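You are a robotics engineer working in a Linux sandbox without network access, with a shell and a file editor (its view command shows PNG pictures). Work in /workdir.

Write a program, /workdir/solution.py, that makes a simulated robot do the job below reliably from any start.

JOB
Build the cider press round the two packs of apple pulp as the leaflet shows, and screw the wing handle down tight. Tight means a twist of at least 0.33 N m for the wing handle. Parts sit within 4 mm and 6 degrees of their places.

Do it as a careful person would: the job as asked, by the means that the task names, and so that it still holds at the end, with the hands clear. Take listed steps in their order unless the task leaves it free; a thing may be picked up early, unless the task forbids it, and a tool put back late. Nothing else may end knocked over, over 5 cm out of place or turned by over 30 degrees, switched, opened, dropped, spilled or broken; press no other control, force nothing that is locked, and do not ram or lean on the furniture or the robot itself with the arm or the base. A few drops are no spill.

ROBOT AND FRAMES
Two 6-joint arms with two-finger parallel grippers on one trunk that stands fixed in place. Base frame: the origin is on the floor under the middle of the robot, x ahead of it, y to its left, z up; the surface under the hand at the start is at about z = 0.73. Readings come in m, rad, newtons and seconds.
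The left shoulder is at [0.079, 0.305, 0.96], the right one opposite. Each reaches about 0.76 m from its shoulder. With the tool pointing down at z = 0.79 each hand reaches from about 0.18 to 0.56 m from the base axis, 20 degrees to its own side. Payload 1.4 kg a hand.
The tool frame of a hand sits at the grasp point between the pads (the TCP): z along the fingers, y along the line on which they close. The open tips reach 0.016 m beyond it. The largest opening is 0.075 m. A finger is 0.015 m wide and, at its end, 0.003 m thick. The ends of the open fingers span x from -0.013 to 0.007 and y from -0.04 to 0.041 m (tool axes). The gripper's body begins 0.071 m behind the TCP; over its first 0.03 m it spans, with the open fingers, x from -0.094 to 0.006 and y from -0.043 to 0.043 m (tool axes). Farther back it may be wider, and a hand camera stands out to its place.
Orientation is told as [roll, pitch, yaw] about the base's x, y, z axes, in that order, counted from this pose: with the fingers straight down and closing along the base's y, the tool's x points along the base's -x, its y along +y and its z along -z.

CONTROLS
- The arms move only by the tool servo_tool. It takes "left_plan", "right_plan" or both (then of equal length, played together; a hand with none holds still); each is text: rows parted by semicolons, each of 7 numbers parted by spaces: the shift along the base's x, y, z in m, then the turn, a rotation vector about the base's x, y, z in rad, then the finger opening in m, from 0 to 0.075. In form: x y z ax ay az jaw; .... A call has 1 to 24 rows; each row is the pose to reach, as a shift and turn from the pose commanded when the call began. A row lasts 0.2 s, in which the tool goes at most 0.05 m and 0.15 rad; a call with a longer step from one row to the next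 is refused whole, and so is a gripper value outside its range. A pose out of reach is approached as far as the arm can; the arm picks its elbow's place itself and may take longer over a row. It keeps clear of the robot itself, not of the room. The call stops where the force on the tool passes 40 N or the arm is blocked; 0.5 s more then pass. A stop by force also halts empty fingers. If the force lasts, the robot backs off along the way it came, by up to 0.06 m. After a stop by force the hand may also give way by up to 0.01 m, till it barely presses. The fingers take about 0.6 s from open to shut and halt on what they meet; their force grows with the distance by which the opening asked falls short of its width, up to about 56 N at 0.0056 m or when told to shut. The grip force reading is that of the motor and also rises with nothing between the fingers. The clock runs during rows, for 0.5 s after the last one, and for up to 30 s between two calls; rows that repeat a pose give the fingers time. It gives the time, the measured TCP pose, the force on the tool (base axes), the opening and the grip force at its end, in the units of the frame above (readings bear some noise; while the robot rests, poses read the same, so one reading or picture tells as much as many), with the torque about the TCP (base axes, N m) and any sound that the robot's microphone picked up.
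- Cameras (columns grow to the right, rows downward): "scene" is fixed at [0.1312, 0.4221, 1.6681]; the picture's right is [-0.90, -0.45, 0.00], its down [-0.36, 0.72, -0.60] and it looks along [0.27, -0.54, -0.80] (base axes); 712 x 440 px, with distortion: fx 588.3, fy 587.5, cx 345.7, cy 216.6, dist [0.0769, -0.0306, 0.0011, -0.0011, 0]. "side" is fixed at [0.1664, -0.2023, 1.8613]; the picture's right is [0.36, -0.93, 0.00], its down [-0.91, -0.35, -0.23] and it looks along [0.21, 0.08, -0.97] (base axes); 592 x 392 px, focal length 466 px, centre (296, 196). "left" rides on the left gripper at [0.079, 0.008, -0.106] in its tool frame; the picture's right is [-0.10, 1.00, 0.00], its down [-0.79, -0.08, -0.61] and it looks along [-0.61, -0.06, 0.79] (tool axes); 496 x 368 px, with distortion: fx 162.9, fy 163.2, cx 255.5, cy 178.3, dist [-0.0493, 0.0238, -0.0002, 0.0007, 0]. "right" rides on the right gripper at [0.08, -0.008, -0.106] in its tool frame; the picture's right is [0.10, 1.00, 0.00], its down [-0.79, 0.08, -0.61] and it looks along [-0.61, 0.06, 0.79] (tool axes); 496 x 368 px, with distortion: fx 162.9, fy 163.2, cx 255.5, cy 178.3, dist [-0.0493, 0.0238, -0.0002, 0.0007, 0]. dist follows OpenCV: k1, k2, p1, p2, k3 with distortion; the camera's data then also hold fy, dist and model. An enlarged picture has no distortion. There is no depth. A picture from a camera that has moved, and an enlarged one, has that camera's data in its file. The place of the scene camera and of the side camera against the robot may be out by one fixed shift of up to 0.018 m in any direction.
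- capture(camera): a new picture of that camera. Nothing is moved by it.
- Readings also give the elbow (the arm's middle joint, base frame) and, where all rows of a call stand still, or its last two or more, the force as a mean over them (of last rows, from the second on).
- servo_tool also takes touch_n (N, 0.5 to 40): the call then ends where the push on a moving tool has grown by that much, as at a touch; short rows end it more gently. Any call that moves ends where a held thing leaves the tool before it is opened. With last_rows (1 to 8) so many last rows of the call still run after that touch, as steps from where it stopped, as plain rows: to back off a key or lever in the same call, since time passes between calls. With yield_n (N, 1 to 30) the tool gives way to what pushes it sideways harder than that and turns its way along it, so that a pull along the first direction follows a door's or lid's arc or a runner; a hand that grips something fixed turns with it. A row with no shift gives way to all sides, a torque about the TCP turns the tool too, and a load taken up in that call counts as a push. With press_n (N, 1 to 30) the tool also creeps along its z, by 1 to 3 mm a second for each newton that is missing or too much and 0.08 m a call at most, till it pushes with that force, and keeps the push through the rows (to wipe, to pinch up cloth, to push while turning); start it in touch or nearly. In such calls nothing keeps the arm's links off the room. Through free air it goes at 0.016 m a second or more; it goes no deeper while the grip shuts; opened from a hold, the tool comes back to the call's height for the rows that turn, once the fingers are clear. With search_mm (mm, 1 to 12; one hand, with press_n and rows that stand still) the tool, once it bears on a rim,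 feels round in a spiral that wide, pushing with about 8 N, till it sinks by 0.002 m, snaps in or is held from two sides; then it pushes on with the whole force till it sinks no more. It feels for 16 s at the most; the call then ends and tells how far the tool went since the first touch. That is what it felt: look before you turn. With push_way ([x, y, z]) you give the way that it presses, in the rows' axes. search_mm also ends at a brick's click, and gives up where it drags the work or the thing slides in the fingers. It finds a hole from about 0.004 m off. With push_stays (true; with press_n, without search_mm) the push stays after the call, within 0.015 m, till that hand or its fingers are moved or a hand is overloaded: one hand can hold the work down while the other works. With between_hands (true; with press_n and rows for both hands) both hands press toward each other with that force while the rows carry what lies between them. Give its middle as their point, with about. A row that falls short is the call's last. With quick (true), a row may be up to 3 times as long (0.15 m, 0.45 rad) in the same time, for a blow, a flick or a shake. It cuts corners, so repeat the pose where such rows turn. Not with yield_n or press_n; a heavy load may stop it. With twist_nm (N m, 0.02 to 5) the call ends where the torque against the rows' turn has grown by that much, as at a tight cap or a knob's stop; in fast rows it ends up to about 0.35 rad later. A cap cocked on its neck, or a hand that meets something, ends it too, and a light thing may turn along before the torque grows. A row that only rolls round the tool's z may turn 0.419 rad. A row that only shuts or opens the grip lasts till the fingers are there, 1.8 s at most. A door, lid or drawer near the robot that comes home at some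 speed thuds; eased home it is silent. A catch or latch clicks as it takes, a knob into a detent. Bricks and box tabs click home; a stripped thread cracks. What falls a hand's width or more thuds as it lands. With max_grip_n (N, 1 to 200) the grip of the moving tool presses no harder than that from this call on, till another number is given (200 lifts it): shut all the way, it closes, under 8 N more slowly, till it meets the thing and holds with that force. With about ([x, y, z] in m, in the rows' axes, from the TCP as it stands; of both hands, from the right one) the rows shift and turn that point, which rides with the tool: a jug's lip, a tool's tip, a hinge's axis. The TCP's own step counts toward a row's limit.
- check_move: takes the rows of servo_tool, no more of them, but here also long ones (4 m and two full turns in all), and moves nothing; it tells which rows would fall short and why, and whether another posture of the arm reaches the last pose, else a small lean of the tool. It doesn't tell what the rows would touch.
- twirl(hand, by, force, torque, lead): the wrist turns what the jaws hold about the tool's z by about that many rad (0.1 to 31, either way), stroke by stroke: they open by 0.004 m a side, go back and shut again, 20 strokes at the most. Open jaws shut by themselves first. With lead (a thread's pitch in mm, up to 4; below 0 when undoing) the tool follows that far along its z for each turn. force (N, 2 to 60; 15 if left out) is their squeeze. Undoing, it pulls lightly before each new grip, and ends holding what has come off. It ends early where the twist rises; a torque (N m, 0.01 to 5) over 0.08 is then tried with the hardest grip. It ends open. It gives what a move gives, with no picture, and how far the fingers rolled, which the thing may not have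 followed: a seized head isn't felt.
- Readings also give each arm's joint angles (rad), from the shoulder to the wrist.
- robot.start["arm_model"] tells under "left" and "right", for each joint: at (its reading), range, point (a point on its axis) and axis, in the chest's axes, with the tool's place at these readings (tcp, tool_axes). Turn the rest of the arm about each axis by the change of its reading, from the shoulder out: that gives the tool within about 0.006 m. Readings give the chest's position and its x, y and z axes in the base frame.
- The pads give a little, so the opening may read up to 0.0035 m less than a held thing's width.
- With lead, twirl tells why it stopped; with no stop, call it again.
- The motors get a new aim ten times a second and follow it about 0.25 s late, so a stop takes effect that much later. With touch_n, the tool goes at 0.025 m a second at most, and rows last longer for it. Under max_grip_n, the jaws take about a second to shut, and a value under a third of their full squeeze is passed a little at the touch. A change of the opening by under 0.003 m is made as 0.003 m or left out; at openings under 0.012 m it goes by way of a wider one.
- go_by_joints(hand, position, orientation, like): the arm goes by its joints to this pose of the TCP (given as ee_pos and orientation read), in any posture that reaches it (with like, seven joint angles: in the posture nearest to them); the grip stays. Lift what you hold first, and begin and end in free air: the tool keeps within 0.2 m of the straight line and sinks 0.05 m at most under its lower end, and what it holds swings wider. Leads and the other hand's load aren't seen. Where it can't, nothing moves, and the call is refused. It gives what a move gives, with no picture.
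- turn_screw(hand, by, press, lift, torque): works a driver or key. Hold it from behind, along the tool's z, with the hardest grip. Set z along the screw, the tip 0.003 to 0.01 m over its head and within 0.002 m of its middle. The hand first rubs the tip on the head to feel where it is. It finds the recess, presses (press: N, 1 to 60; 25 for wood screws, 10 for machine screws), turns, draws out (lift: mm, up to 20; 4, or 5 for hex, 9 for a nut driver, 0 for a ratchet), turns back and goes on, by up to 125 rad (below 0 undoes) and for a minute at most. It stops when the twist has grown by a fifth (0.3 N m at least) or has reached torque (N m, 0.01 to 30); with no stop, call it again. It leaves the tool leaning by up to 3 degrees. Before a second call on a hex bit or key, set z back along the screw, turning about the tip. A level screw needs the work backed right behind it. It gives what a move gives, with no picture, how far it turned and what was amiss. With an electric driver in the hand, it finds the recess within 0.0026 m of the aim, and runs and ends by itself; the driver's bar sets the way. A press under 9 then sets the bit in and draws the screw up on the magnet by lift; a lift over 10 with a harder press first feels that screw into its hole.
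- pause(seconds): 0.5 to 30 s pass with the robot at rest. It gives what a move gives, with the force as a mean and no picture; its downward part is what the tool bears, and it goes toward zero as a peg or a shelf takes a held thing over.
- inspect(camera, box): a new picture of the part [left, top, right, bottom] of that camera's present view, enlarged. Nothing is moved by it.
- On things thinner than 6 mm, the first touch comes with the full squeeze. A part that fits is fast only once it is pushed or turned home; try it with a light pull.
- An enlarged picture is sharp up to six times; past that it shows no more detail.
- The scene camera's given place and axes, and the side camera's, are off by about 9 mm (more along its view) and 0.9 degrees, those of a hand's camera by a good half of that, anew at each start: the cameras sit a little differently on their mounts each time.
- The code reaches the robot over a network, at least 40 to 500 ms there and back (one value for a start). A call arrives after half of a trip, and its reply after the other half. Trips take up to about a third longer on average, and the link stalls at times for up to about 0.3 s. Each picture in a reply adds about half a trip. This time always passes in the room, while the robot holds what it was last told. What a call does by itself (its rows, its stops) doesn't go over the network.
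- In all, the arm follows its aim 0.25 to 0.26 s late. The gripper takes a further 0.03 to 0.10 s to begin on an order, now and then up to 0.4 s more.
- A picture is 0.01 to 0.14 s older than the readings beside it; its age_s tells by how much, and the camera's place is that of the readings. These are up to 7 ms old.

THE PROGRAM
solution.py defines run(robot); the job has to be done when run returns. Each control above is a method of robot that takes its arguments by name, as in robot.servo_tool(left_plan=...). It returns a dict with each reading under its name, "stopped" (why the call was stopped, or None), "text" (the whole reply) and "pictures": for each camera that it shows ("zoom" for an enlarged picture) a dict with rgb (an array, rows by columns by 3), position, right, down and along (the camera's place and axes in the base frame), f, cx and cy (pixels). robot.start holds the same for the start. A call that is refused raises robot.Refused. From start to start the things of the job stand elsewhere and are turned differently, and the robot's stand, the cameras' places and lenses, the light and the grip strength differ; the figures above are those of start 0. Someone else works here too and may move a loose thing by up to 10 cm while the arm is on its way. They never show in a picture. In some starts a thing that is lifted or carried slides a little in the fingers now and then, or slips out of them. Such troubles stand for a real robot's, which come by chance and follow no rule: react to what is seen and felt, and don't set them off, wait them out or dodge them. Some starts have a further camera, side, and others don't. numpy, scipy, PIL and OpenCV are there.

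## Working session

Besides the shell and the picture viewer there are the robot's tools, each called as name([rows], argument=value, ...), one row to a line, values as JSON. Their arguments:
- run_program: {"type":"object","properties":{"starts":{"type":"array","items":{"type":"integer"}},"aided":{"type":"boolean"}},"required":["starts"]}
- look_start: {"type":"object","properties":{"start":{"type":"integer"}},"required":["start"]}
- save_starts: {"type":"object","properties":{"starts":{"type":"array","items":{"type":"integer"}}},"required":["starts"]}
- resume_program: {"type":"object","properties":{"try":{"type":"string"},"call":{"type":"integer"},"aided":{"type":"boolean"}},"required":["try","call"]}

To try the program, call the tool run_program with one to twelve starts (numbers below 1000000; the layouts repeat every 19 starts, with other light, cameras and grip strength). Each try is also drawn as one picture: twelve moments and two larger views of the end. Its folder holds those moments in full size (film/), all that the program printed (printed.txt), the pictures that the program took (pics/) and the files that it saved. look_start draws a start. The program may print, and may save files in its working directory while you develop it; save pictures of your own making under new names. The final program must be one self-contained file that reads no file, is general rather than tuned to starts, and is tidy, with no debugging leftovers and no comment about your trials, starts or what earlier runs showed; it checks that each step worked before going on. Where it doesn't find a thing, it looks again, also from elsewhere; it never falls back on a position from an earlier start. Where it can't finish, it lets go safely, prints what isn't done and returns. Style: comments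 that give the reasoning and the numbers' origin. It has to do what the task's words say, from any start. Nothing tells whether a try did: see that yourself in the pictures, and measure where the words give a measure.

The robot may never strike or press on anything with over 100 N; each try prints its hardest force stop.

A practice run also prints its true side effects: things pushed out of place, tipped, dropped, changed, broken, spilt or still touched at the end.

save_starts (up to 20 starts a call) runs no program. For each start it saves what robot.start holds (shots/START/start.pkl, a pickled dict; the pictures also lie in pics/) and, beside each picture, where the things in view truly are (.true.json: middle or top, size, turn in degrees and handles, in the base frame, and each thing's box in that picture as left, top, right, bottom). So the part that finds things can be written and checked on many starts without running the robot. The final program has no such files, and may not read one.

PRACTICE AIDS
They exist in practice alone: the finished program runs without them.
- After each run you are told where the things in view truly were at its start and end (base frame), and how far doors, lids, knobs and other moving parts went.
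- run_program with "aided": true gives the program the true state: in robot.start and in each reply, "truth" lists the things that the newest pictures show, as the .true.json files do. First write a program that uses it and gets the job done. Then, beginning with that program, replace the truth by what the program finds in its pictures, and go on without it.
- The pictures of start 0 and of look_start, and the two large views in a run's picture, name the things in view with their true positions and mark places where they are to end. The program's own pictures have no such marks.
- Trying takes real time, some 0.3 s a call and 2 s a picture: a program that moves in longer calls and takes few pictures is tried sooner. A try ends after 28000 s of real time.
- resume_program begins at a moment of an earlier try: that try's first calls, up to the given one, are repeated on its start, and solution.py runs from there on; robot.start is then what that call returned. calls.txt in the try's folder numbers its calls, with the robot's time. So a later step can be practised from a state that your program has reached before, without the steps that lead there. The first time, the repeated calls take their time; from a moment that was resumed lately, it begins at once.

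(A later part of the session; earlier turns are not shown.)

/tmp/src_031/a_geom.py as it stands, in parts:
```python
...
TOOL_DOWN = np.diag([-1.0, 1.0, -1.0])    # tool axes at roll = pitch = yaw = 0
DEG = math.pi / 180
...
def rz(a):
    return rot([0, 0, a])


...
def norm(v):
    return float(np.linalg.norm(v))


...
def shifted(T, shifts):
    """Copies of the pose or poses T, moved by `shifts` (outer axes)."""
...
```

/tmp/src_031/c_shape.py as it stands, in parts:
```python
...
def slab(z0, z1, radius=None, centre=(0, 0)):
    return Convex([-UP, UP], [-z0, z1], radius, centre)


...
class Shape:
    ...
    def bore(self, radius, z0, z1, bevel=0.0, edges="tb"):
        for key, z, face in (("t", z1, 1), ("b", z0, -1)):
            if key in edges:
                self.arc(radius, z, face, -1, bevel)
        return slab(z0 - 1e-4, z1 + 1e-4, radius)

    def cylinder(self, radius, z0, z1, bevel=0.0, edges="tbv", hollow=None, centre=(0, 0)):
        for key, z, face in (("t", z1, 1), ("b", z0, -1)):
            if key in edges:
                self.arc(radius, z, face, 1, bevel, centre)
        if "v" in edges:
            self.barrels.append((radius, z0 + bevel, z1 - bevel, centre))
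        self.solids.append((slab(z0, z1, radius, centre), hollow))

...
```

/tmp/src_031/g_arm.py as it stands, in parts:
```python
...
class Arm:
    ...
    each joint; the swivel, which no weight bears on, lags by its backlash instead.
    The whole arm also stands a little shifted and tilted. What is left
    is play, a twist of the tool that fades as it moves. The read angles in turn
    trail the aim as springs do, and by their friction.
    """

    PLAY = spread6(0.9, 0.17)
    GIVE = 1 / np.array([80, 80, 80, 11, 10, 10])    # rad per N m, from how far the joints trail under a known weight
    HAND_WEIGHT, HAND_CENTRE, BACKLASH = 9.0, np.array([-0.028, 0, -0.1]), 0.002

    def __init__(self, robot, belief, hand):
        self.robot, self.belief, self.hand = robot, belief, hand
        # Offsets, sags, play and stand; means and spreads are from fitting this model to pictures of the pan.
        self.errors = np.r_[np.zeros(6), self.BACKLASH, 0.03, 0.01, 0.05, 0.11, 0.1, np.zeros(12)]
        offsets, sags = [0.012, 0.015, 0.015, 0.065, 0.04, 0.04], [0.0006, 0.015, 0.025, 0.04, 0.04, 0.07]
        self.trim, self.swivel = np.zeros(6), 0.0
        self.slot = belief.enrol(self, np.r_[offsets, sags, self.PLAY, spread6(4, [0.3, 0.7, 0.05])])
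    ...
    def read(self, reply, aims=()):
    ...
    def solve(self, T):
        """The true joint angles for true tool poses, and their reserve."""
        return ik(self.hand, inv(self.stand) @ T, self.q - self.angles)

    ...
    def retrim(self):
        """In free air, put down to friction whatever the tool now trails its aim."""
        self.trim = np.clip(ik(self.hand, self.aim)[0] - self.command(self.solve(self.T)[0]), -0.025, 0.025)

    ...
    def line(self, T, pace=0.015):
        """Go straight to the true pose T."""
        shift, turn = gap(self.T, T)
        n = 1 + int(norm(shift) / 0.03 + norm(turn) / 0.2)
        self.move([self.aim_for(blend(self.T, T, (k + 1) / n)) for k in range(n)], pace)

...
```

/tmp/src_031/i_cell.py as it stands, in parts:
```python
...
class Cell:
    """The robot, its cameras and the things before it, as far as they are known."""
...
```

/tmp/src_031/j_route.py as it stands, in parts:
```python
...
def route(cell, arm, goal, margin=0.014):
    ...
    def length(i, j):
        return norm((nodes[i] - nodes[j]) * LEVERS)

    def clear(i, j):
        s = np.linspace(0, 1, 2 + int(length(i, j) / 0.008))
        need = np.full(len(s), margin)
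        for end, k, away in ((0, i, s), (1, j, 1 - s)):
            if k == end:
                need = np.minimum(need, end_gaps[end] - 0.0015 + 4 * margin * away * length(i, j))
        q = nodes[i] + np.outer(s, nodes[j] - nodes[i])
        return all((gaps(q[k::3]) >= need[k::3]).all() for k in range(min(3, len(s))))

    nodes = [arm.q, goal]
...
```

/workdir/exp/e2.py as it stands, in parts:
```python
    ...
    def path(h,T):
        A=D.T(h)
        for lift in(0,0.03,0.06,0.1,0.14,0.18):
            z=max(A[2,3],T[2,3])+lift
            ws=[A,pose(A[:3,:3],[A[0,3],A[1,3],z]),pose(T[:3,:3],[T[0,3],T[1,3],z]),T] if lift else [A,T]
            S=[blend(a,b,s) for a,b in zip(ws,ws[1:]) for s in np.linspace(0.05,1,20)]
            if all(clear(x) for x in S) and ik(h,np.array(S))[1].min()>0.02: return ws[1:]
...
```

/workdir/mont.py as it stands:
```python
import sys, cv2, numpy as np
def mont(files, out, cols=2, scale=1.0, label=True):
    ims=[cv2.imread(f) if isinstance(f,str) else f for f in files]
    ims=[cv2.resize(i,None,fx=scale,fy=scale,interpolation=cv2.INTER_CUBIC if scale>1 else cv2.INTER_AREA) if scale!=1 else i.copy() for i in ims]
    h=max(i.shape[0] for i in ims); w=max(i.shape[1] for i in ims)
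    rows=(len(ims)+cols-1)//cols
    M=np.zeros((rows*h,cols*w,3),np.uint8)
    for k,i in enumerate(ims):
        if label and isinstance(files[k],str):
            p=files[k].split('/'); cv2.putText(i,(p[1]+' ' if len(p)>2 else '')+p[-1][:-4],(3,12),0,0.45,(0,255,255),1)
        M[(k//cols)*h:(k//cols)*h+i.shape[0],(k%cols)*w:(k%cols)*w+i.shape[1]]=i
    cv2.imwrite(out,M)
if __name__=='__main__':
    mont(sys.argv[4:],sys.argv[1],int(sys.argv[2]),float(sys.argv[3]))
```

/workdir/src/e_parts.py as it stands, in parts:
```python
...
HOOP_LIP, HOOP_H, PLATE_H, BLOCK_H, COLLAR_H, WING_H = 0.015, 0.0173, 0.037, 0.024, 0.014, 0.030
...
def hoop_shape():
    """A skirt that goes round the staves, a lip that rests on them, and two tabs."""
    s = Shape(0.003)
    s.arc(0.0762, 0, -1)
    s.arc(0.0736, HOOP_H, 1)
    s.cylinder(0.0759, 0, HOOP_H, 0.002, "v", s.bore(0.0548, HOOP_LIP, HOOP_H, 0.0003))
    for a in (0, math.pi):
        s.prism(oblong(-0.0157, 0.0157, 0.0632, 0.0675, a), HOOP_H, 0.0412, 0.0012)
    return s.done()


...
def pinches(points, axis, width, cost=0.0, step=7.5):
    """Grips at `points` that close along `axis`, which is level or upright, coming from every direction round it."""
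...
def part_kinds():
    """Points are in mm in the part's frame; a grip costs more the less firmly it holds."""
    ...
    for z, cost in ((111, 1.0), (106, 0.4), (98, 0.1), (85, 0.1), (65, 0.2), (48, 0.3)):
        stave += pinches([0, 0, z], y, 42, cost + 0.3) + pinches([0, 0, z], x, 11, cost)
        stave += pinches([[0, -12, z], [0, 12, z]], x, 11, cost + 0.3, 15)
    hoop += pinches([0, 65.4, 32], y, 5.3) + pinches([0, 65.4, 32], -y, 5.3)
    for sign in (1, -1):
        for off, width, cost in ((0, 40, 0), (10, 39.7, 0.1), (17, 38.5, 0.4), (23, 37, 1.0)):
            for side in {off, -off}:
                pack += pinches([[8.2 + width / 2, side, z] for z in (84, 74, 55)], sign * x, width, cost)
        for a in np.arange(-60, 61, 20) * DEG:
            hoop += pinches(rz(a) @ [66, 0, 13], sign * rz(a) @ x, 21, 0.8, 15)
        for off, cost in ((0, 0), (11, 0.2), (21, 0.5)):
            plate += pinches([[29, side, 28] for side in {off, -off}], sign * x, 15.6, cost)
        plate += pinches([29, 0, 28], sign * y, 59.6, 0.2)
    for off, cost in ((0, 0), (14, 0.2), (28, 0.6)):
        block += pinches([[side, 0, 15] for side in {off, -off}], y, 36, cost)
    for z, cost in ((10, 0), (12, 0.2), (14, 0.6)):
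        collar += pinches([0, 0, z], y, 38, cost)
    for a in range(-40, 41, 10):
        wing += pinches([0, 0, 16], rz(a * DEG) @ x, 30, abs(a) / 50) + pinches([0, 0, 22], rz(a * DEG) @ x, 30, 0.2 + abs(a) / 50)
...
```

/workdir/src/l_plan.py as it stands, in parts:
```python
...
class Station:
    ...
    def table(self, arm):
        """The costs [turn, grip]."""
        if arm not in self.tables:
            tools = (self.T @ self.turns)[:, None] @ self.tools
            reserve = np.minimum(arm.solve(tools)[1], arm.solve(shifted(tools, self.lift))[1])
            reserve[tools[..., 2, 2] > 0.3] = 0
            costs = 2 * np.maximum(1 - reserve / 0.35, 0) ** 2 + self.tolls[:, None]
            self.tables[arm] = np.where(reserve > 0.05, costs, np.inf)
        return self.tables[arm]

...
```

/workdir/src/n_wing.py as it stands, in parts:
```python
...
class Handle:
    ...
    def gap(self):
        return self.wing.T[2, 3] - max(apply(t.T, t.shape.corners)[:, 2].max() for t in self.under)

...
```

```bash
cd /workdir && cat src/k_find.py
```

```text
# ------------------------------------------------------------ finding things
def level_grid(low, high, step):
    """Points [row, column, 2] of a level plane; rows run along x and columns along y."""
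    return np.stack(np.meshgrid(*(np.arange(a, b, step) for a, b in zip(low, high)), indexing="ij"), -1)


def patch(middle, half_x, half_y, height):
    """Points all through a box that stands on `middle`."""
    steps = np.linspace(-1, 1, 4)
    return np.array(list(itertools.product(half_x * steps, half_y * steps, (0, height)))) + middle


def laid_flat(shot, image, grid, z):
    """What `image` (of the shot's size) shows at each point of a level plane, and where that is in view."""
    pts = apply(inv(shot.T), np.dstack([grid, np.full(grid.shape[:2], z)]))
    px = shot.view.project(pts)
    seen = shot.view.inside(px) & (pts[..., 2] > 0.05)
    return cv2.remap(image, px.astype(np.float32), None, cv2.INTER_LINEAR, borderMode=cv2.BORDER_REPLICATE), seen


def redness(rgb):
    """1 for the red paint, 0 for oak and all else."""
    c = rgb.astype(np.float32)
    return np.clip(((c[..., 0] - c[..., 1:].max(-1)) / (c[..., 0] + 20) - 0.42) / 0.12, 0, 1)


def red_at(shot, pts):
    column, row = np.round(shot.view.project(apply(inv(shot.T), pts))).astype(int).T
    return redness(shot.view.rgb[np.clip(row, 0, shot.view.height - 1), np.clip(column, 0, shot.view.width - 1)]).mean()


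def near(shots, T):
    """The shots that have the place T in view, the finest first."""
    places = {shot: apply(inv(shot.T), T[:3, 3]) for shot in shots}
    shots = [shot for shot, p in places.items() if p[2] > 0.02 and shot.view.inside(shot.view.project(p), -40)]
    return sorted(shots, key=lambda shot: norm(places[shot]) / shot.view.focal[0])


def resting(shape, up):
    """The pose of a shape on level ground at the origin, with its own direction `up` pointing up."""
    up = unit(up)
    R = rot(unit(np.cross(up, UP) + [1e-9, 0, 0]) * math.acos(up[2]))
    pts = shape.points @ R.T
    return pose(R, -np.r_[(R @ shape.middle)[:2], pts[:, 2].min()])


class Relief:
    """The level edges on which several shots agree, layer by layer over a piece of the table.

    An edge that lies in a layer falls on the same line from every camera; all others are scattered.
    """

    STEP, LAYER = 0.0025, 0.003

    def __init__(self, cell, shots, low, high):
        self.shots, self.grid, self.layers = shots, level_grid(low, high, self.STEP), {}
        self.images = []
        for shot in shots:
            view = shot.view
            px = level_grid((4, 4), (view.height, view.width), 8)[..., ::-1]
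            hidden = cell.hidden(shot, apply(shot.T, 1.5 * view.rays(px))).reshape(px.shape[:2])
            free = cv2.resize(cv2.erode(np.float32(~hidden), None), (view.width, view.height))
            self.images.append(np.dstack([view.colour, free]))

    def layer(self, k):
        if k not in self.layers:
            total, count = 0, 1.0
            for shot, image in zip(self.shots, self.images):
                flat, seen = laid_flat(shot, image, self.grid, TABLE_Z + k * self.LAYER)
                seen = np.float32(seen) * flat[..., 3]
                total, count = total + edge_field(flat[..., :3].copy()) * seen[..., None], count + seen
            self.layers[k] = cv2.split(cv2.GaussianBlur(total / count[..., None], (0, 0), 0.7))
        return self.layers[k]

    def search(self, shape, rests, span, count, front):
        """Scores and poses of the best `count` places beyond x = `front` for a shape in any of `rests`, turned by up to `span`."""
        best, poses = np.full(self.grid.shape[:2], -1, np.float32), []
        which = np.zeros(best.shape, int)
        for rest in rests:
            eye = apply(inv(rest), [0, 0, 50])
            points, tangents, _, sharp = shape.outline(eye)
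            ranges = np.linalg.norm(sharp - eye, axis=1)
            shown = shape.depth(eye, (sharp - eye) / ranges[:, None], 0.0006) > ranges - 0.0012
            points, tangents = apply(rest, points), tangents @ rest[:3, :3].T
            pick = np.nonzero(shown & (np.abs(tangents[:, 2]) < 0.6))[0]
            pick = pick[np.linspace(0, len(pick) - 1, min(len(pick), 90)).astype(int)]
            points, angles = points[pick], np.arctan2(tangents[pick, 1], tangents[pick, 0])
            layers = [self.layer(round((z - TABLE_Z) / self.LAYER)) for z in points[:, 2]]
            for yaw in np.linspace(0, span, math.ceil(span * np.linalg.norm(points[:, :2], axis=1).max() / 0.005), False):
                score = np.zeros_like(best)
                for (i, j), angle, layer in zip(np.round(points @ rz(-yaw)[:, :2] / self.STEP).astype(int), angles, layers):
                    here = np.s_[max(-i, 0):len(best) - max(i, 0), max(-j, 0):best.shape[1] - max(j, 0)]
                    there = np.s_[max(i, 0):len(best) - max(-i, 0), max(j, 0):best.shape[1] - max(-j, 0)]
                    score[here] += math.cos(2 * (angle + yaw)) * layer[0][there] - math.sin(2 * (angle + yaw)) * layer[1][there]
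                score /= len(points)
                which[score > best] = len(poses)
                best = np.maximum(best, score)
                poses.append(pose(rz(yaw)) @ rest)
        best[self.grid[..., 0] < front] = -1
        found = []
        for _ in range(count):
            at = np.unravel_index(best.argmax(), best.shape)
            found.append((float(best[at]), shifted(poses[which[at]], [*self.grid[at], 0])))
            best[np.linalg.norm(self.grid - self.grid[at], axis=2) < 0.012] = -1
        return found


# How each kind may lie: its direction that points up, and the turn (degrees) after which it looks the same.
# A part that was set down on a board's edge leans by about 20 degrees, or has fallen over.
RESTS = {"board": [(UP, 180)], "full rack": [(UP, 360)], "hoop": [(UP, 180)],
         "plate": [(UP, 360), ((1, 0, 0), 360), ((0.5, 0, -1), 360)],
         "block": [(UP, 180), ((0, 1, 0), 180)], "stave": [(UP, 180), ((1, 0, 0), 180)],
         "collar": [(UP, 1), ((0.4, 0, 1), 360)],
         "pack": [(UP, 360), ((1, 0, 0), 180), ((-1, 0, 0), 180)],
         "wing": [(UP, 180), ((0.4, 0, 1), 360), ((0, 0.3, 1), 360), (-UP, 180)] + [((1, y, 0), 360) for y in (-0.2, 0, 0.2)]}
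LOOKALIKES = {"hoop": range(12, 180, 12), "pack": [90]}    # turns that only a close fit tells apart
PLACES = level_grid((0.15, -0.7), (0.95, 0.7), 0.005)
WING_CORE = [[0, -0.035, 0.022], [0, -0.012, 0.02], [0, 0.012, 0.02], [0, 0.035, 0.022]]
GROUNDS = ["full rack", "board"]
PARTS = ["pack", "pack", "hoop", "plate", "plate", "block", "collar", "wing"]


def allowance(thing, shots):
    """What to add to a candidate's score, for its kind and the way it lies."""
    up = thing.T[2, 2]
    if thing.name == "wing":
        return 0.3 * np.mean([red_at(shot, apply(thing.T, WING_CORE)) for shot in near(shots, thing.T)[:4]]) - 0.15 - 0.08 * (up < -0.5)
    # Standing staves hide each other, any two long edges pass for a lying one, and packs are lumpy.
    return {"full rack": 0.08, "stave": 0.14 if up > 0.5 else -0.08, "pack": 0.04}.get(thing.name, 0)


class Scout:
    """Finds the pan and the parts, and finds them again when they have been moved."""

    def __init__(self, cell):
        self.cell = cell
        self.before = {arm: [] for arm in cell.arms.values()}

    def red_disc(self, shot):
        """For each point of PLACES, how much a shot shows a red disc of the pan's size there."""
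        r = np.linalg.norm(level_grid((-0.17, -0.17), (0.171, 0.171), 0.005), axis=2)
        disc, ring = r < 0.095, (r > 0.135) & (r < 0.17)
        red, seen = laid_flat(shot, redness(shot.view.rgb), PLACES, TABLE_Z + 0.04)
        return cv2.filter2D(red * seen, -1, np.float32(disc / disc.sum() - ring / ring.sum()))

    def bearing(self, shot, pan):
        """Take in the direction in which a shot shows the red disc, which is true to about 8 mm; returns if it did."""
        score = self.red_disc(shot) * (np.linalg.norm(PLACES - pan.T[:2, 3], axis=2) < 0.12)
        if score.max() > 0.55:
            peak = np.r_[PLACES.reshape(-1, 2)[score.argmax()], TABLE_Z]
            ray = unit(peak - shot.T[:3, 3]) @ pan.T[:3, :3]
            info = block_diag(np.eye(3) - np.outer(ray, ray), np.zeros((3, 3))) / 0.008 ** 2
            self.cell.belief.fuse(pan, shot, inv(shot.T) @ pose(pan.T[:3, :3], peak), info)
        self.cell.belief.retire(shot)
        return score.max() > 0.55

    def find_pan(self):
        """The pan is the red disc on which the cameras agree; its spout and rib tell its turn."""
        cell = self.cell
        shots = [cell.shoot(camera) for camera in cell.cameras.values()]
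        spot = PLACES.reshape(-1, 2)[cv2.GaussianBlur(sum(map(self.red_disc, shots)), (0, 0), 4).argmax()]
        pan = cell.add("pan", None, pose(None, [*spot, TABLE_Z]), spread6([40, 40, 0.5], [0.05, 0.05, 6]))
        cameras = [cell.cameras[shot.name] for shot in shots if self.bearing(shot, pan)]
        shots = [cell.shoot(camera, 1.15 * pan.shape.points + pan.T[:3, 3]) for camera in cameras]
        # The slots repeat every 45 degrees.
        for turns in ((-15, 0, 15), range(0, 360, 45)):
            cell.choose_turn(pan, shots, turns)
        fits = [cell.track(shot, pan) for shot in shots]
        for shot in shots:
            cell.belief.retire(shot)
        if any(fit and fit.good for fit in fits):
            cell.pan = pan
        else:
            cell.forget(pan)
        return cell.pan is not None

    def set_out(self):
        """Calibrate arms and cameras, and find the pan, the boards and all the parts."""
        cell = self.cell
        # Till the things are known, the hands keep over the height of the tallest: first the spindle, then the staves.
        cell.fixtures.append((box_shape(0.25, 1.0, -0.9, 0.9, TABLE_Z, TABLE_Z + 0.21, step=0.1), np.eye(4)))
        middle = patch([0.5, 0, TABLE_Z], 0.12, 0.25, 0.05)
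        for arm in cell.arms.values():
            park(cell, arm, middle)
            cell.find_fingers(arm)
        tries = 0
        while not self.find_pan():
            if (tries := tries + 1) > 2:
                raise Trouble("the pan is not to be seen")
            for arm in cell.arms.values():
                vantage(cell, arm, middle, self.before[arm])
        cell.fixtures[-1] = box_shape(0.25, 1.0, -0.9, 0.9, TABLE_Z, TABLE_Z + 0.125, step=0.1), np.eye(4)
        place = pose(None, cell.pan.T[:3, 3] + [0.15, 0, 0])
        leaflet = cell.add("leaflet", None, place, spread6([20, 20, 1], [0.2, 1.5, 4]))
        for camera in cell.cameras.values():
            if camera.parent is None:
                cell.look(camera, [leaflet])
        rack = next(t for t in self.find(GROUNDS + PARTS) if t.name == "full rack")
        del cell.fixtures[-1]
        # The staves are easier to find together; each is looked at before it is taken.
        rack.kind = cell.kinds["rack"]
        for place in RACK_PLACES:
            cell.add("stave", rack, pose(None, place), spread6([0.8, 2, 0.3], [0.5, 1, 1.5])).attach(None)

    def views(self, arm, pts, count):
        """Shots of the points from new places of a hand's camera, and from the fixed cameras while nothing hides them."""
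        cell, shots, own = self.cell, [], self.cell.cameras[arm.hand]
        fixed = [camera for camera in cell.cameras.values() if camera.parent is None]
        for k in range(count + 1):
            if k < count:
                vantage(cell, arm, pts, self.before[arm])
                # The pan is a mark for where the camera is.
                if all(fit.good for fit in cell.look(own, [cell.pan]).values()):
                    shots.append(cell.shoot(own, pts))
            elif fixed:
                park(cell, arm, pts)
            for camera in list(fixed):
                if k == count or cell.hidden(camera, pts).mean() < 0.04:
                    shots.append(cell.shoot(camera, pts))
                    fixed.remove(camera)
        return [shot for shot in shots if shot]

    def survey(self):
        """Shots of the table on both sides of the pan."""
        cell, shots, middle = self.cell, [], self.cell.pan.T[:3, 3]
        for hand, arm in cell.arms.items():
            camera, pts = cell.cameras[hand], patch(middle, 0.15, 0.15, 0.15)
            # Two postures round the pan calibrate the arm roughly; at first its camera may be out by 0.1 rad.
            for _ in range(2):
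                vantage(cell, arm, pts, self.before[arm])
                if len(self.before[arm]) == 1:
                    self.bearing(cell.shoot(camera), cell.pan)
                cell.look(camera, [cell.pan])
            side = patch(middle + [-0.04, 0.32 * SIDE[hand], 0], 0.22, 0.19, 0.08)
            shots += self.views(arm, side, 4)
            park(cell, arm, pts)
        return shots

    def find(self, wanted, spot=None):
        """Find things of the wanted kinds, round `spot` or anywhere, looking from ever new places; returns them."""
        cell, shots, found, wanted, visited = self.cell, [], [], list(wanted), []
        low, high = (None, None) if spot is None else (spot[:2] - 0.2, spot[:2] + 0.2)
        for attempt, enough in enumerate((0.72, 0.72, 0.7, 0.68, 0.66, 0.64)):
            if spot is None:
                low, high = (0.15, cell.pan.T[1, 3] - 0.6), cell.pan.T[:2, 3] + [0.25, 0.65]
                shots += self.survey()
            else:
                arm, half = cell.arms["left" if spot[1] > 0 else "right"], 0.08 if attempt else 0.15
                shots += self.views(arm, patch([*spot[:2], TABLE_Z], half, half, 0.1), 2)
                visited.append(spot)
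            doubts = []
            for group in ([name for name in wanted if (name in GROUNDS) == first] for first in (True, False)):
                if group:
                    things, spots = self.identify(shots, group, low, high, enough)
                    found, doubts = found + things, doubts + spots
                    for thing in things:
                        wanted.remove(thing.name)
            if not wanted:
                break
            fresh = [p for p in doubts if all(norm(p - old) > 0.04 for old in visited)]
            spot = fresh[0] if fresh and attempt != 2 else None
        for shot in shots:
            cell.belief.retire(shot)
        if wanted:
            raise Trouble("not to be seen: " + ", ".join(wanted))
        return found

    def examine(self, name, T, shots):
        """Add a thing at about the pose T and fit it to the shots; returns it and how well its edges show."""
        cell = self.cell
        thing = cell.add(name, None, T, np.zeros(6))
        lean = 0.1 if name in GROUNDS else 0.25 / thing.shape.radius
        thing.loosen(spread6([3, 3, min(3, 5 * lean)], [lean, lean, 5]), pose(None, apply(T, thing.shape.middle)))
        fits = [fit for shot in near(shots, T) if (fit := cell.track(shot, thing))]
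        return thing, sum(fit.quality * fit.stretches for fit in fits) / (10 + sum(fit.stretches for fit in fits))

    def overlaps(self, name, T, depth):
        """Whether a thing at T would lie in the pan, or reach into a thing that is known."""
        shape = self.cell.kinds[name].shape
        return norm((apply(T, shape.middle) - self.cell.pan.T[:3, 3])[:2]) < 0.12 or any(clearance(shape, T, t.shape, t.T, 0.001)[0] < -depth
                   or (t.name == name and norm(apply(T, shape.middle) - apply(t.T, shape.middle)) < 0.4 * shape.radius)
                   for t in self.cell.things)

    def identify(self, shots, wanted, low, high, enough):
        """Add those of the `wanted` kinds that the shots show between two corners with a score of `enough`.

        The right kind in the right place scores 0.7 to 1, wood grain and shadows under 0.65. Each
        thing found sharpens what is known of the cameras, so the search is repeated for the rest.
        Returns the things, and the places of the best candidates that fell short.
        """
        cell, relief, tries, found, doubts = self.cell, Relief(self.cell, shots, low, high), [], [], []
        for name in dict.fromkeys(wanted):
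            shape, count, hits = cell.kinds[name].shape, wanted.count(name), []
            for up, span in RESTS[name]:
                rests = [shifted(resting(shape, up), [0, 0, TABLE_Z + z]) for z in (0, BOARD)[:2 - (name in GROUNDS)]]
                best = relief.search(shape, rests, span * DEG, count + 25, cell.front())
                best = list(itertools.islice((hit for hit in best if not self.overlaps(name, hit[1], 0.011)), count + 3))
                hits += best + [(score, turned(T, a * DEG * UP, apply(T, shape.middle)))
                                for score, T in best[:count] for a in LOOKALIKES.get(name, ())]
            for score, T in hits:
                with cell.belief.trial():
                    thing, quality = self.examine(name, T, shots)
                    tries.append((score + quality + allowance(thing, shots), name, thing.T))
                    cell.things.remove(thing)
        wanted = list(wanted)
        for score, name, T in sorted(tries, key=lambda one: -one[0]):
            if name in wanted and not self.overlaps(name, T, 0.006):
                if score >= enough:
                    found.append(self.examine(name, T, shots)[0])
                    wanted.remove(name)
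                else:
                    doubts.append(apply(T, cell.kinds[name].shape.middle))
        if found and wanted:
            more, doubts = self.identify(shots, wanted, low, high, enough)
            found += more
        return found, doubts
```

```bash
cd /workdir && cp -r src /tmp/src_032 && python3 - <<'EOF'
import re
def sub(f,a,b,n=1):
    s=open(f).read(); assert s.count(a)>=1,(f,a); assert n!=1 or s.count(a)==1,(f,a,s.count(a)); open(f,'w').write(s.replace(a,b))
open('/tmp/ed.py','w').write('''def sub(f,a,b):
    f='/workdir/'+f
    s=open(f).read(); assert s.count(a)==1,(f,a,s.count(a)); open(f,'w').write(s.replace(a,b))
''')
EOF
cat devlib.py | head -40; python3 - <<'EOF'
import sys; sys.path.insert(0,'/workdir')
from devlib import *
k=part_kinds()['hoop']; print(len(k.costs), (k.costs>0.5).sum())
EOF
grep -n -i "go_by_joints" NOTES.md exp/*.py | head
```

```text
import pickle,glob,json,sys,os
for _f in sorted(glob.glob('/workdir/src/*.py')): exec(compile(open(_f).read(),_f,'exec'))
exec(open('/workdir/exp/ckpt.py').read())
from mont import mont
np.set_printoptions(precision=4,suppress=True,linewidth=170)
def loadpics(run):
    log,pics=pickle.load(open(glob.glob(f'/workdir/runs/{run}*/log.pkl')[0],'rb'))
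    for p in pics: p['rgb']=cv2.imdecode(p['png'],1)
    return log,pics
def samples(v,shape,T,occ=(),idx=None):
    """T: part in camera frame"""
    eye=inv(T)[:3,3]; P,Dn,ids,sharp=shape.outline(eye)
    Pc=apply(T,P); px=v.project(Pc); t=v.project(Pc+1e-4*Dn@T[:3,:3].T)-px; L=np.linalg.norm(t,axis=1)
    n=(t/(L[:,None]+1e-12))[:,::-1]*[-1,1]
    if idx is None:
        Ps=apply(T,sharp); dist=np.linalg.norm(Ps,axis=1)
        ok=v.inside(px)&(Pc[:,2]>0.02)&(L>0.25e-4*v.focal[0]/Pc[:,2])
        for sh,To in [(shape,T)]+list(occ):
            Ti=inv(To); ok&=sh.depth(Ti[:3,3],(Ps/dist[:,None])@Ti[:3,:3].T,0.0006)>dist-0.0012
        idx=np.nonzero(ok)[0]
    return Pc[idx],px[idx],n[idx],idx
def jac(v,Pc,c):
    px=v.project(Pc); J=[]
    for k in range(6):
        e=np.eye(3)[k%3]*1e-6
        J.append((v.project(Pc+(e if k<3 else np.cross(e,Pc-c)))-px)/1e-6)
    return np.stack(J,-1)
def bump(T,d,c): return shifted(turned(T,d[3:],c),d[:3])
def match1(v,px,n,sig):
    off,s=v.edges_near(px,n,int(2.5*sig+2)); w=s*np.exp(-0.5*(off/sig)**2); k=w.argmax(1); r=np.arange(len(px))
    return off[r,k],w[r,k]
def refine(v,shape,T,sigs=(6,4,3,2,1.5,1.2,1.2),occ=(),prior=(0.02,0.2)):
    for sig in sigs:
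        Pc,px,n,_=samples(v,shape,T,occ)
        if len(px)<10: return T,0
        c=Pc.mean(0); J=np.einsum('nij,ni->nj',jac(v,Pc,c),n); r,w=match1(v,px,n,sig)
        T=bump(T,np.linalg.solve(J.T@(J*w[:,None])/sig**2+np.diag(np.repeat(prior,3)**-2.),J.T@(w*r)/sig**2),c)
    return T,w.mean()
def draw(v,items,scale=1.0,label='',occ=(),gamma=1.0):
    im=cv2.resize((255*(v.rgb[:,:,::-1]/255.)**gamma).astype(np.uint8),None,fx=scale,fy=scale,interpolation=cv2.INTER_CUBIC)
38 0
```

```bash
cd /workdir && cat > /tmp/e1.py <<'EOF'
exec(open('/tmp/ed.py').read())
sub('src/e_parts.py','''    s.cylinder(0.0759, 0, HOOP_H, 0.002, "v", s.bore(0.0548, HOOP_LIP, HOOP_H, 0.0003))
''','''    s.cylinder(0.0759, 0, HOOP_H, 0.002, "v", slab(-1, 1, 0.0715))
    s.cylinder(0.0736, HOOP_LIP, HOOP_H, 0, "", s.bore(0.0548, HOOP_LIP, HOOP_H, 0.0003))
''')
sub('src/e_parts.py','''        for a in np.arange(-60, 61, 20) * DEG:
            hoop += pinches(rz(a) @ [66, 0, 13], sign * rz(a) @ x, 21, 0.8, 15)
''','')
sub('src/j_route.py','''            if k == end:
                need = np.minimum(need, end_gaps[end] - 0.0015 + 4 * margin * away * length(i, j))
''','''            if k == end:
                # The gap has to grow from what it is at the ends, and the faster while things seem to overlap.
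                least, way = end_gaps[end] - 0.0015, away * length(i, j)
                need = np.minimum(need, np.maximum(least + 4 * margin * way, np.minimum(0, least + 0.25 * way)))
''')
sub('src/l_plan.py','''            costs = 2 * np.maximum(1 - reserve / 0.35, 0) ** 2 + self.tolls[:, None]
''','''            costs = 2 * np.maximum(1 - reserve / 0.35, 0) ** 2 + 20 * np.maximum(0.15 - reserve, 0) + self.tolls[:, None]
''')
sub('src/g_arm.py',''', -0.025, 0.025)''',''', -0.04, 0.04)''')
sub('src/g_arm.py','''    HAND_WEIGHT, HAND''','''    FRICTION = np.array([2, 5.5, 3.3, 2.5, 3.1, 2.4]) / 1000    # rad, half of what a joint's lag changes by as it turns back
    HAND_WEIGHT, HAND''')
sub('src/g_arm.py','''        n = 1 + int(norm(shift) / 0.03 + norm(turn) / 0.2)
''','''        n, steps = 1 + int(norm(shift) / 0.03 + norm(turn) / 0.2), self.solve(T)[0] - self.q
        # A joint that turns forgets two thirds of its old lag, and lags the way it now goes.
        self.trim += (1 - np.exp(-np.abs(steps) / 0.01)) * (self.FRICTION * np.sign(steps) - 0.65 * self.trim)
''')
EOF
python3 /tmp/e1.py
cat > exp/t9.py <<'EOF'
def main(robot,s):
    c=Cell(robot); arm=c.arms['left']
    arm.line(shifted(arm.T,[0.05,-0.05,0.0]))
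    def gbj():
        e=Rotation.from_matrix(arm.aim[:3,:3]@TOOL_DOWN.T).as_euler('xyz')
        r=robot.go_by_joints(hand='left',position=[float(v) for v in arm.aim[:3,3]],orientation=[float(v) for v in e],like=[float(v) for v in REC.last['left_joint angles']])
        arm.read(r); print(r['text'][:600] if REC.n<4 else r['time_s'])
    def show(tag): print(tag,[f(v) for f,v in zip((mm,dg),gap(arm.aim,arm.reading))])
    show('before'); gbj(); show('after gbj')
    arm.line(shifted(arm.T,[0.03,0.0,0.03])); show('moved')
    arm.line(shifted(arm.T,[-0.03,0.0,-0.03])); show('moved back')
    arm.aim=shifted(arm.aim,[0.005,0.005,0]); show('offset')
    gbj(); show('after gbj')
    arm.line(shifted(arm.T,[0.03,0.0,0.03])); show('moved')
    arm.line(shifted(arm.T,[-0.03,0.0,-0.03])); show('moved back')
EOF
./mk.sh exp/t9.py
```

```text
(no output)
```

run_program(starts=[0])

```text
start 0: the program ran to its end; ended at 13 s after 7 calls; force stops 0; side effects: none; picture: runs/033_start0/film.png
truly, at the start (base frame, m): press pan middle [0.519, -0.228, 0.838], turned -84.0 degrees; oak stave middle [0.621, 0.115, 0.796], turned -93.0 degrees; oak stave middle [0.616, 0.026, 0.796], turned -93.0 degrees; oak stave middle [0.566, 0.118, 0.796], turned -93.0 degrees; oak stave middle [0.561, 0.028, 0.796], turned -93.0 degrees; oak stave middle [0.511, 0.121, 0.796], turned -93.0 degrees; oak stave middle [0.506, 0.031, 0.796], turned -93.0 degrees; oak stave middle [0.456, 0.124, 0.796], turned -93.0 degrees; oak stave middle [0.451, 0.034, 0.796], turned -93.0 degrees; pack of apple pulp middle [0.314, 0.134, 0.751], turned 141.0 degrees; half round plate middle [0.463, -0.452, 0.757], turned -90.0 degrees; pack of apple pulp middle [0.309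, -0.078, 0.75], turned 132.0 degrees; half round plate middle [0.462, -0.564, 0.757], turned -90.0 degrees; basket hoop middle [0.576, -0.478, 0.759], turned -90.0 degrees; bridge block middle [0.593, -0.591, 0.751], turned -90.0 degrees; thrust collar middle [0.351, -0.62, 0.743], turned -43.0 degrees
truly, at the end (base frame, m): press pan middle [0.519, -0.228, 0.838], turned -84.0 degrees; oak stave middle [0.621, 0.115, 0.796], turned -93.0 degrees; oak stave middle [0.616, 0.026, 0.796], turned -93.0 degrees; oak stave middle [0.566, 0.118, 0.796], turned -93.0 degrees; oak stave middle [0.561, 0.028, 0.796], turned -93.0 degrees; oak stave middle [0.511, 0.121, 0.796], turned -93.0 degrees; oak stave middle [0.506, 0.031, 0.796], turned -93.0 degrees; oak stave middle [0.456, 0.124, 0.796], turned -93.0 degrees; oak stave middle [0.451, 0.034, 0.796], turned -93.0 degrees; pack of apple pulp middle [0.314, 0.134, 0.751], turned 141.0 degrees; half round plate middle [0.463, -0.452, 0.757], turned -90.0 degrees; pack of apple pulp middle [0.309, -0.078, 0.75], turned 132.0 degrees; half round plate middle [0.462, -0.564, 0.757], turned -90.0 degrees; basket hoop middle [0.576, -0.478, 0.759], turned -90.0 degrees; bridge block middle [0.593, -0.591, 0.751], turned -90.0 degrees; thrust collar middle [0.351, -0.62, 0.743], turned -43.0 degrees
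before [array([-0.1,  0.5,  0. ]), array([ 0.17, -0.29, -0.02])]
time_s: 3.9
left_ee_pos: [0.3569, 0.328, 0.9714]
left_orientation: [0.009, 0.002, 0.0]
left_wrist_force: [-1.7, 0.5, -0.3]
left_wrist_torque: [0.04, -0.05, -0.01]
left_finger_gap: 0.075
left_grasp_force: 0.0
left_joint angles: [-0.079, 0.269, 0.0, 1.553, 1.321, 1.58, -0.079]
left_elbow: [0.1498, 0.307, 1.2141]
right_ee_pos: [0.32, -0.3091, 0.9731]
right_orientation: [0.002, -0.01, 0.005]
right_wrist_force: [0.0, -0.1, -0.2]
right_wrist_torque: [0.02, -0.01, 0.03]
right_finger_gap: 0.075
right_grasp_force: 0.2
right_joint angles: [-0.031, 0.113, 0.0, 1.733, 1.286, 1.567, -0.035]
right_elbow: [0
after gbj [array([-0.1,  0.5,  0. ]), array([ 0.17, -0.36, -0.02])]
moved [array([0.4, 1.2, 0. ]), array([ 0.07, -0.35, -0.03])]
moved back [array([ 0.2, -0.5, -1.4]), array([0.02, 0.43, 0.11])]
offset [array([-4.8, -5.5, -1.4]), array([0.02, 0.43, 0.11])]
9.0
after gbj [array([-0.4, -1.1,  0.6]), array([ 0.04, -0.19, -0.01])]
moved [array([-0.2, -0. , -0. ]), array([ 0.06, -0.24, -0.04])]
moved back [array([ 0.2, -0.5, -0.6]), array([-0.01,  0.55,  0.02])]
```

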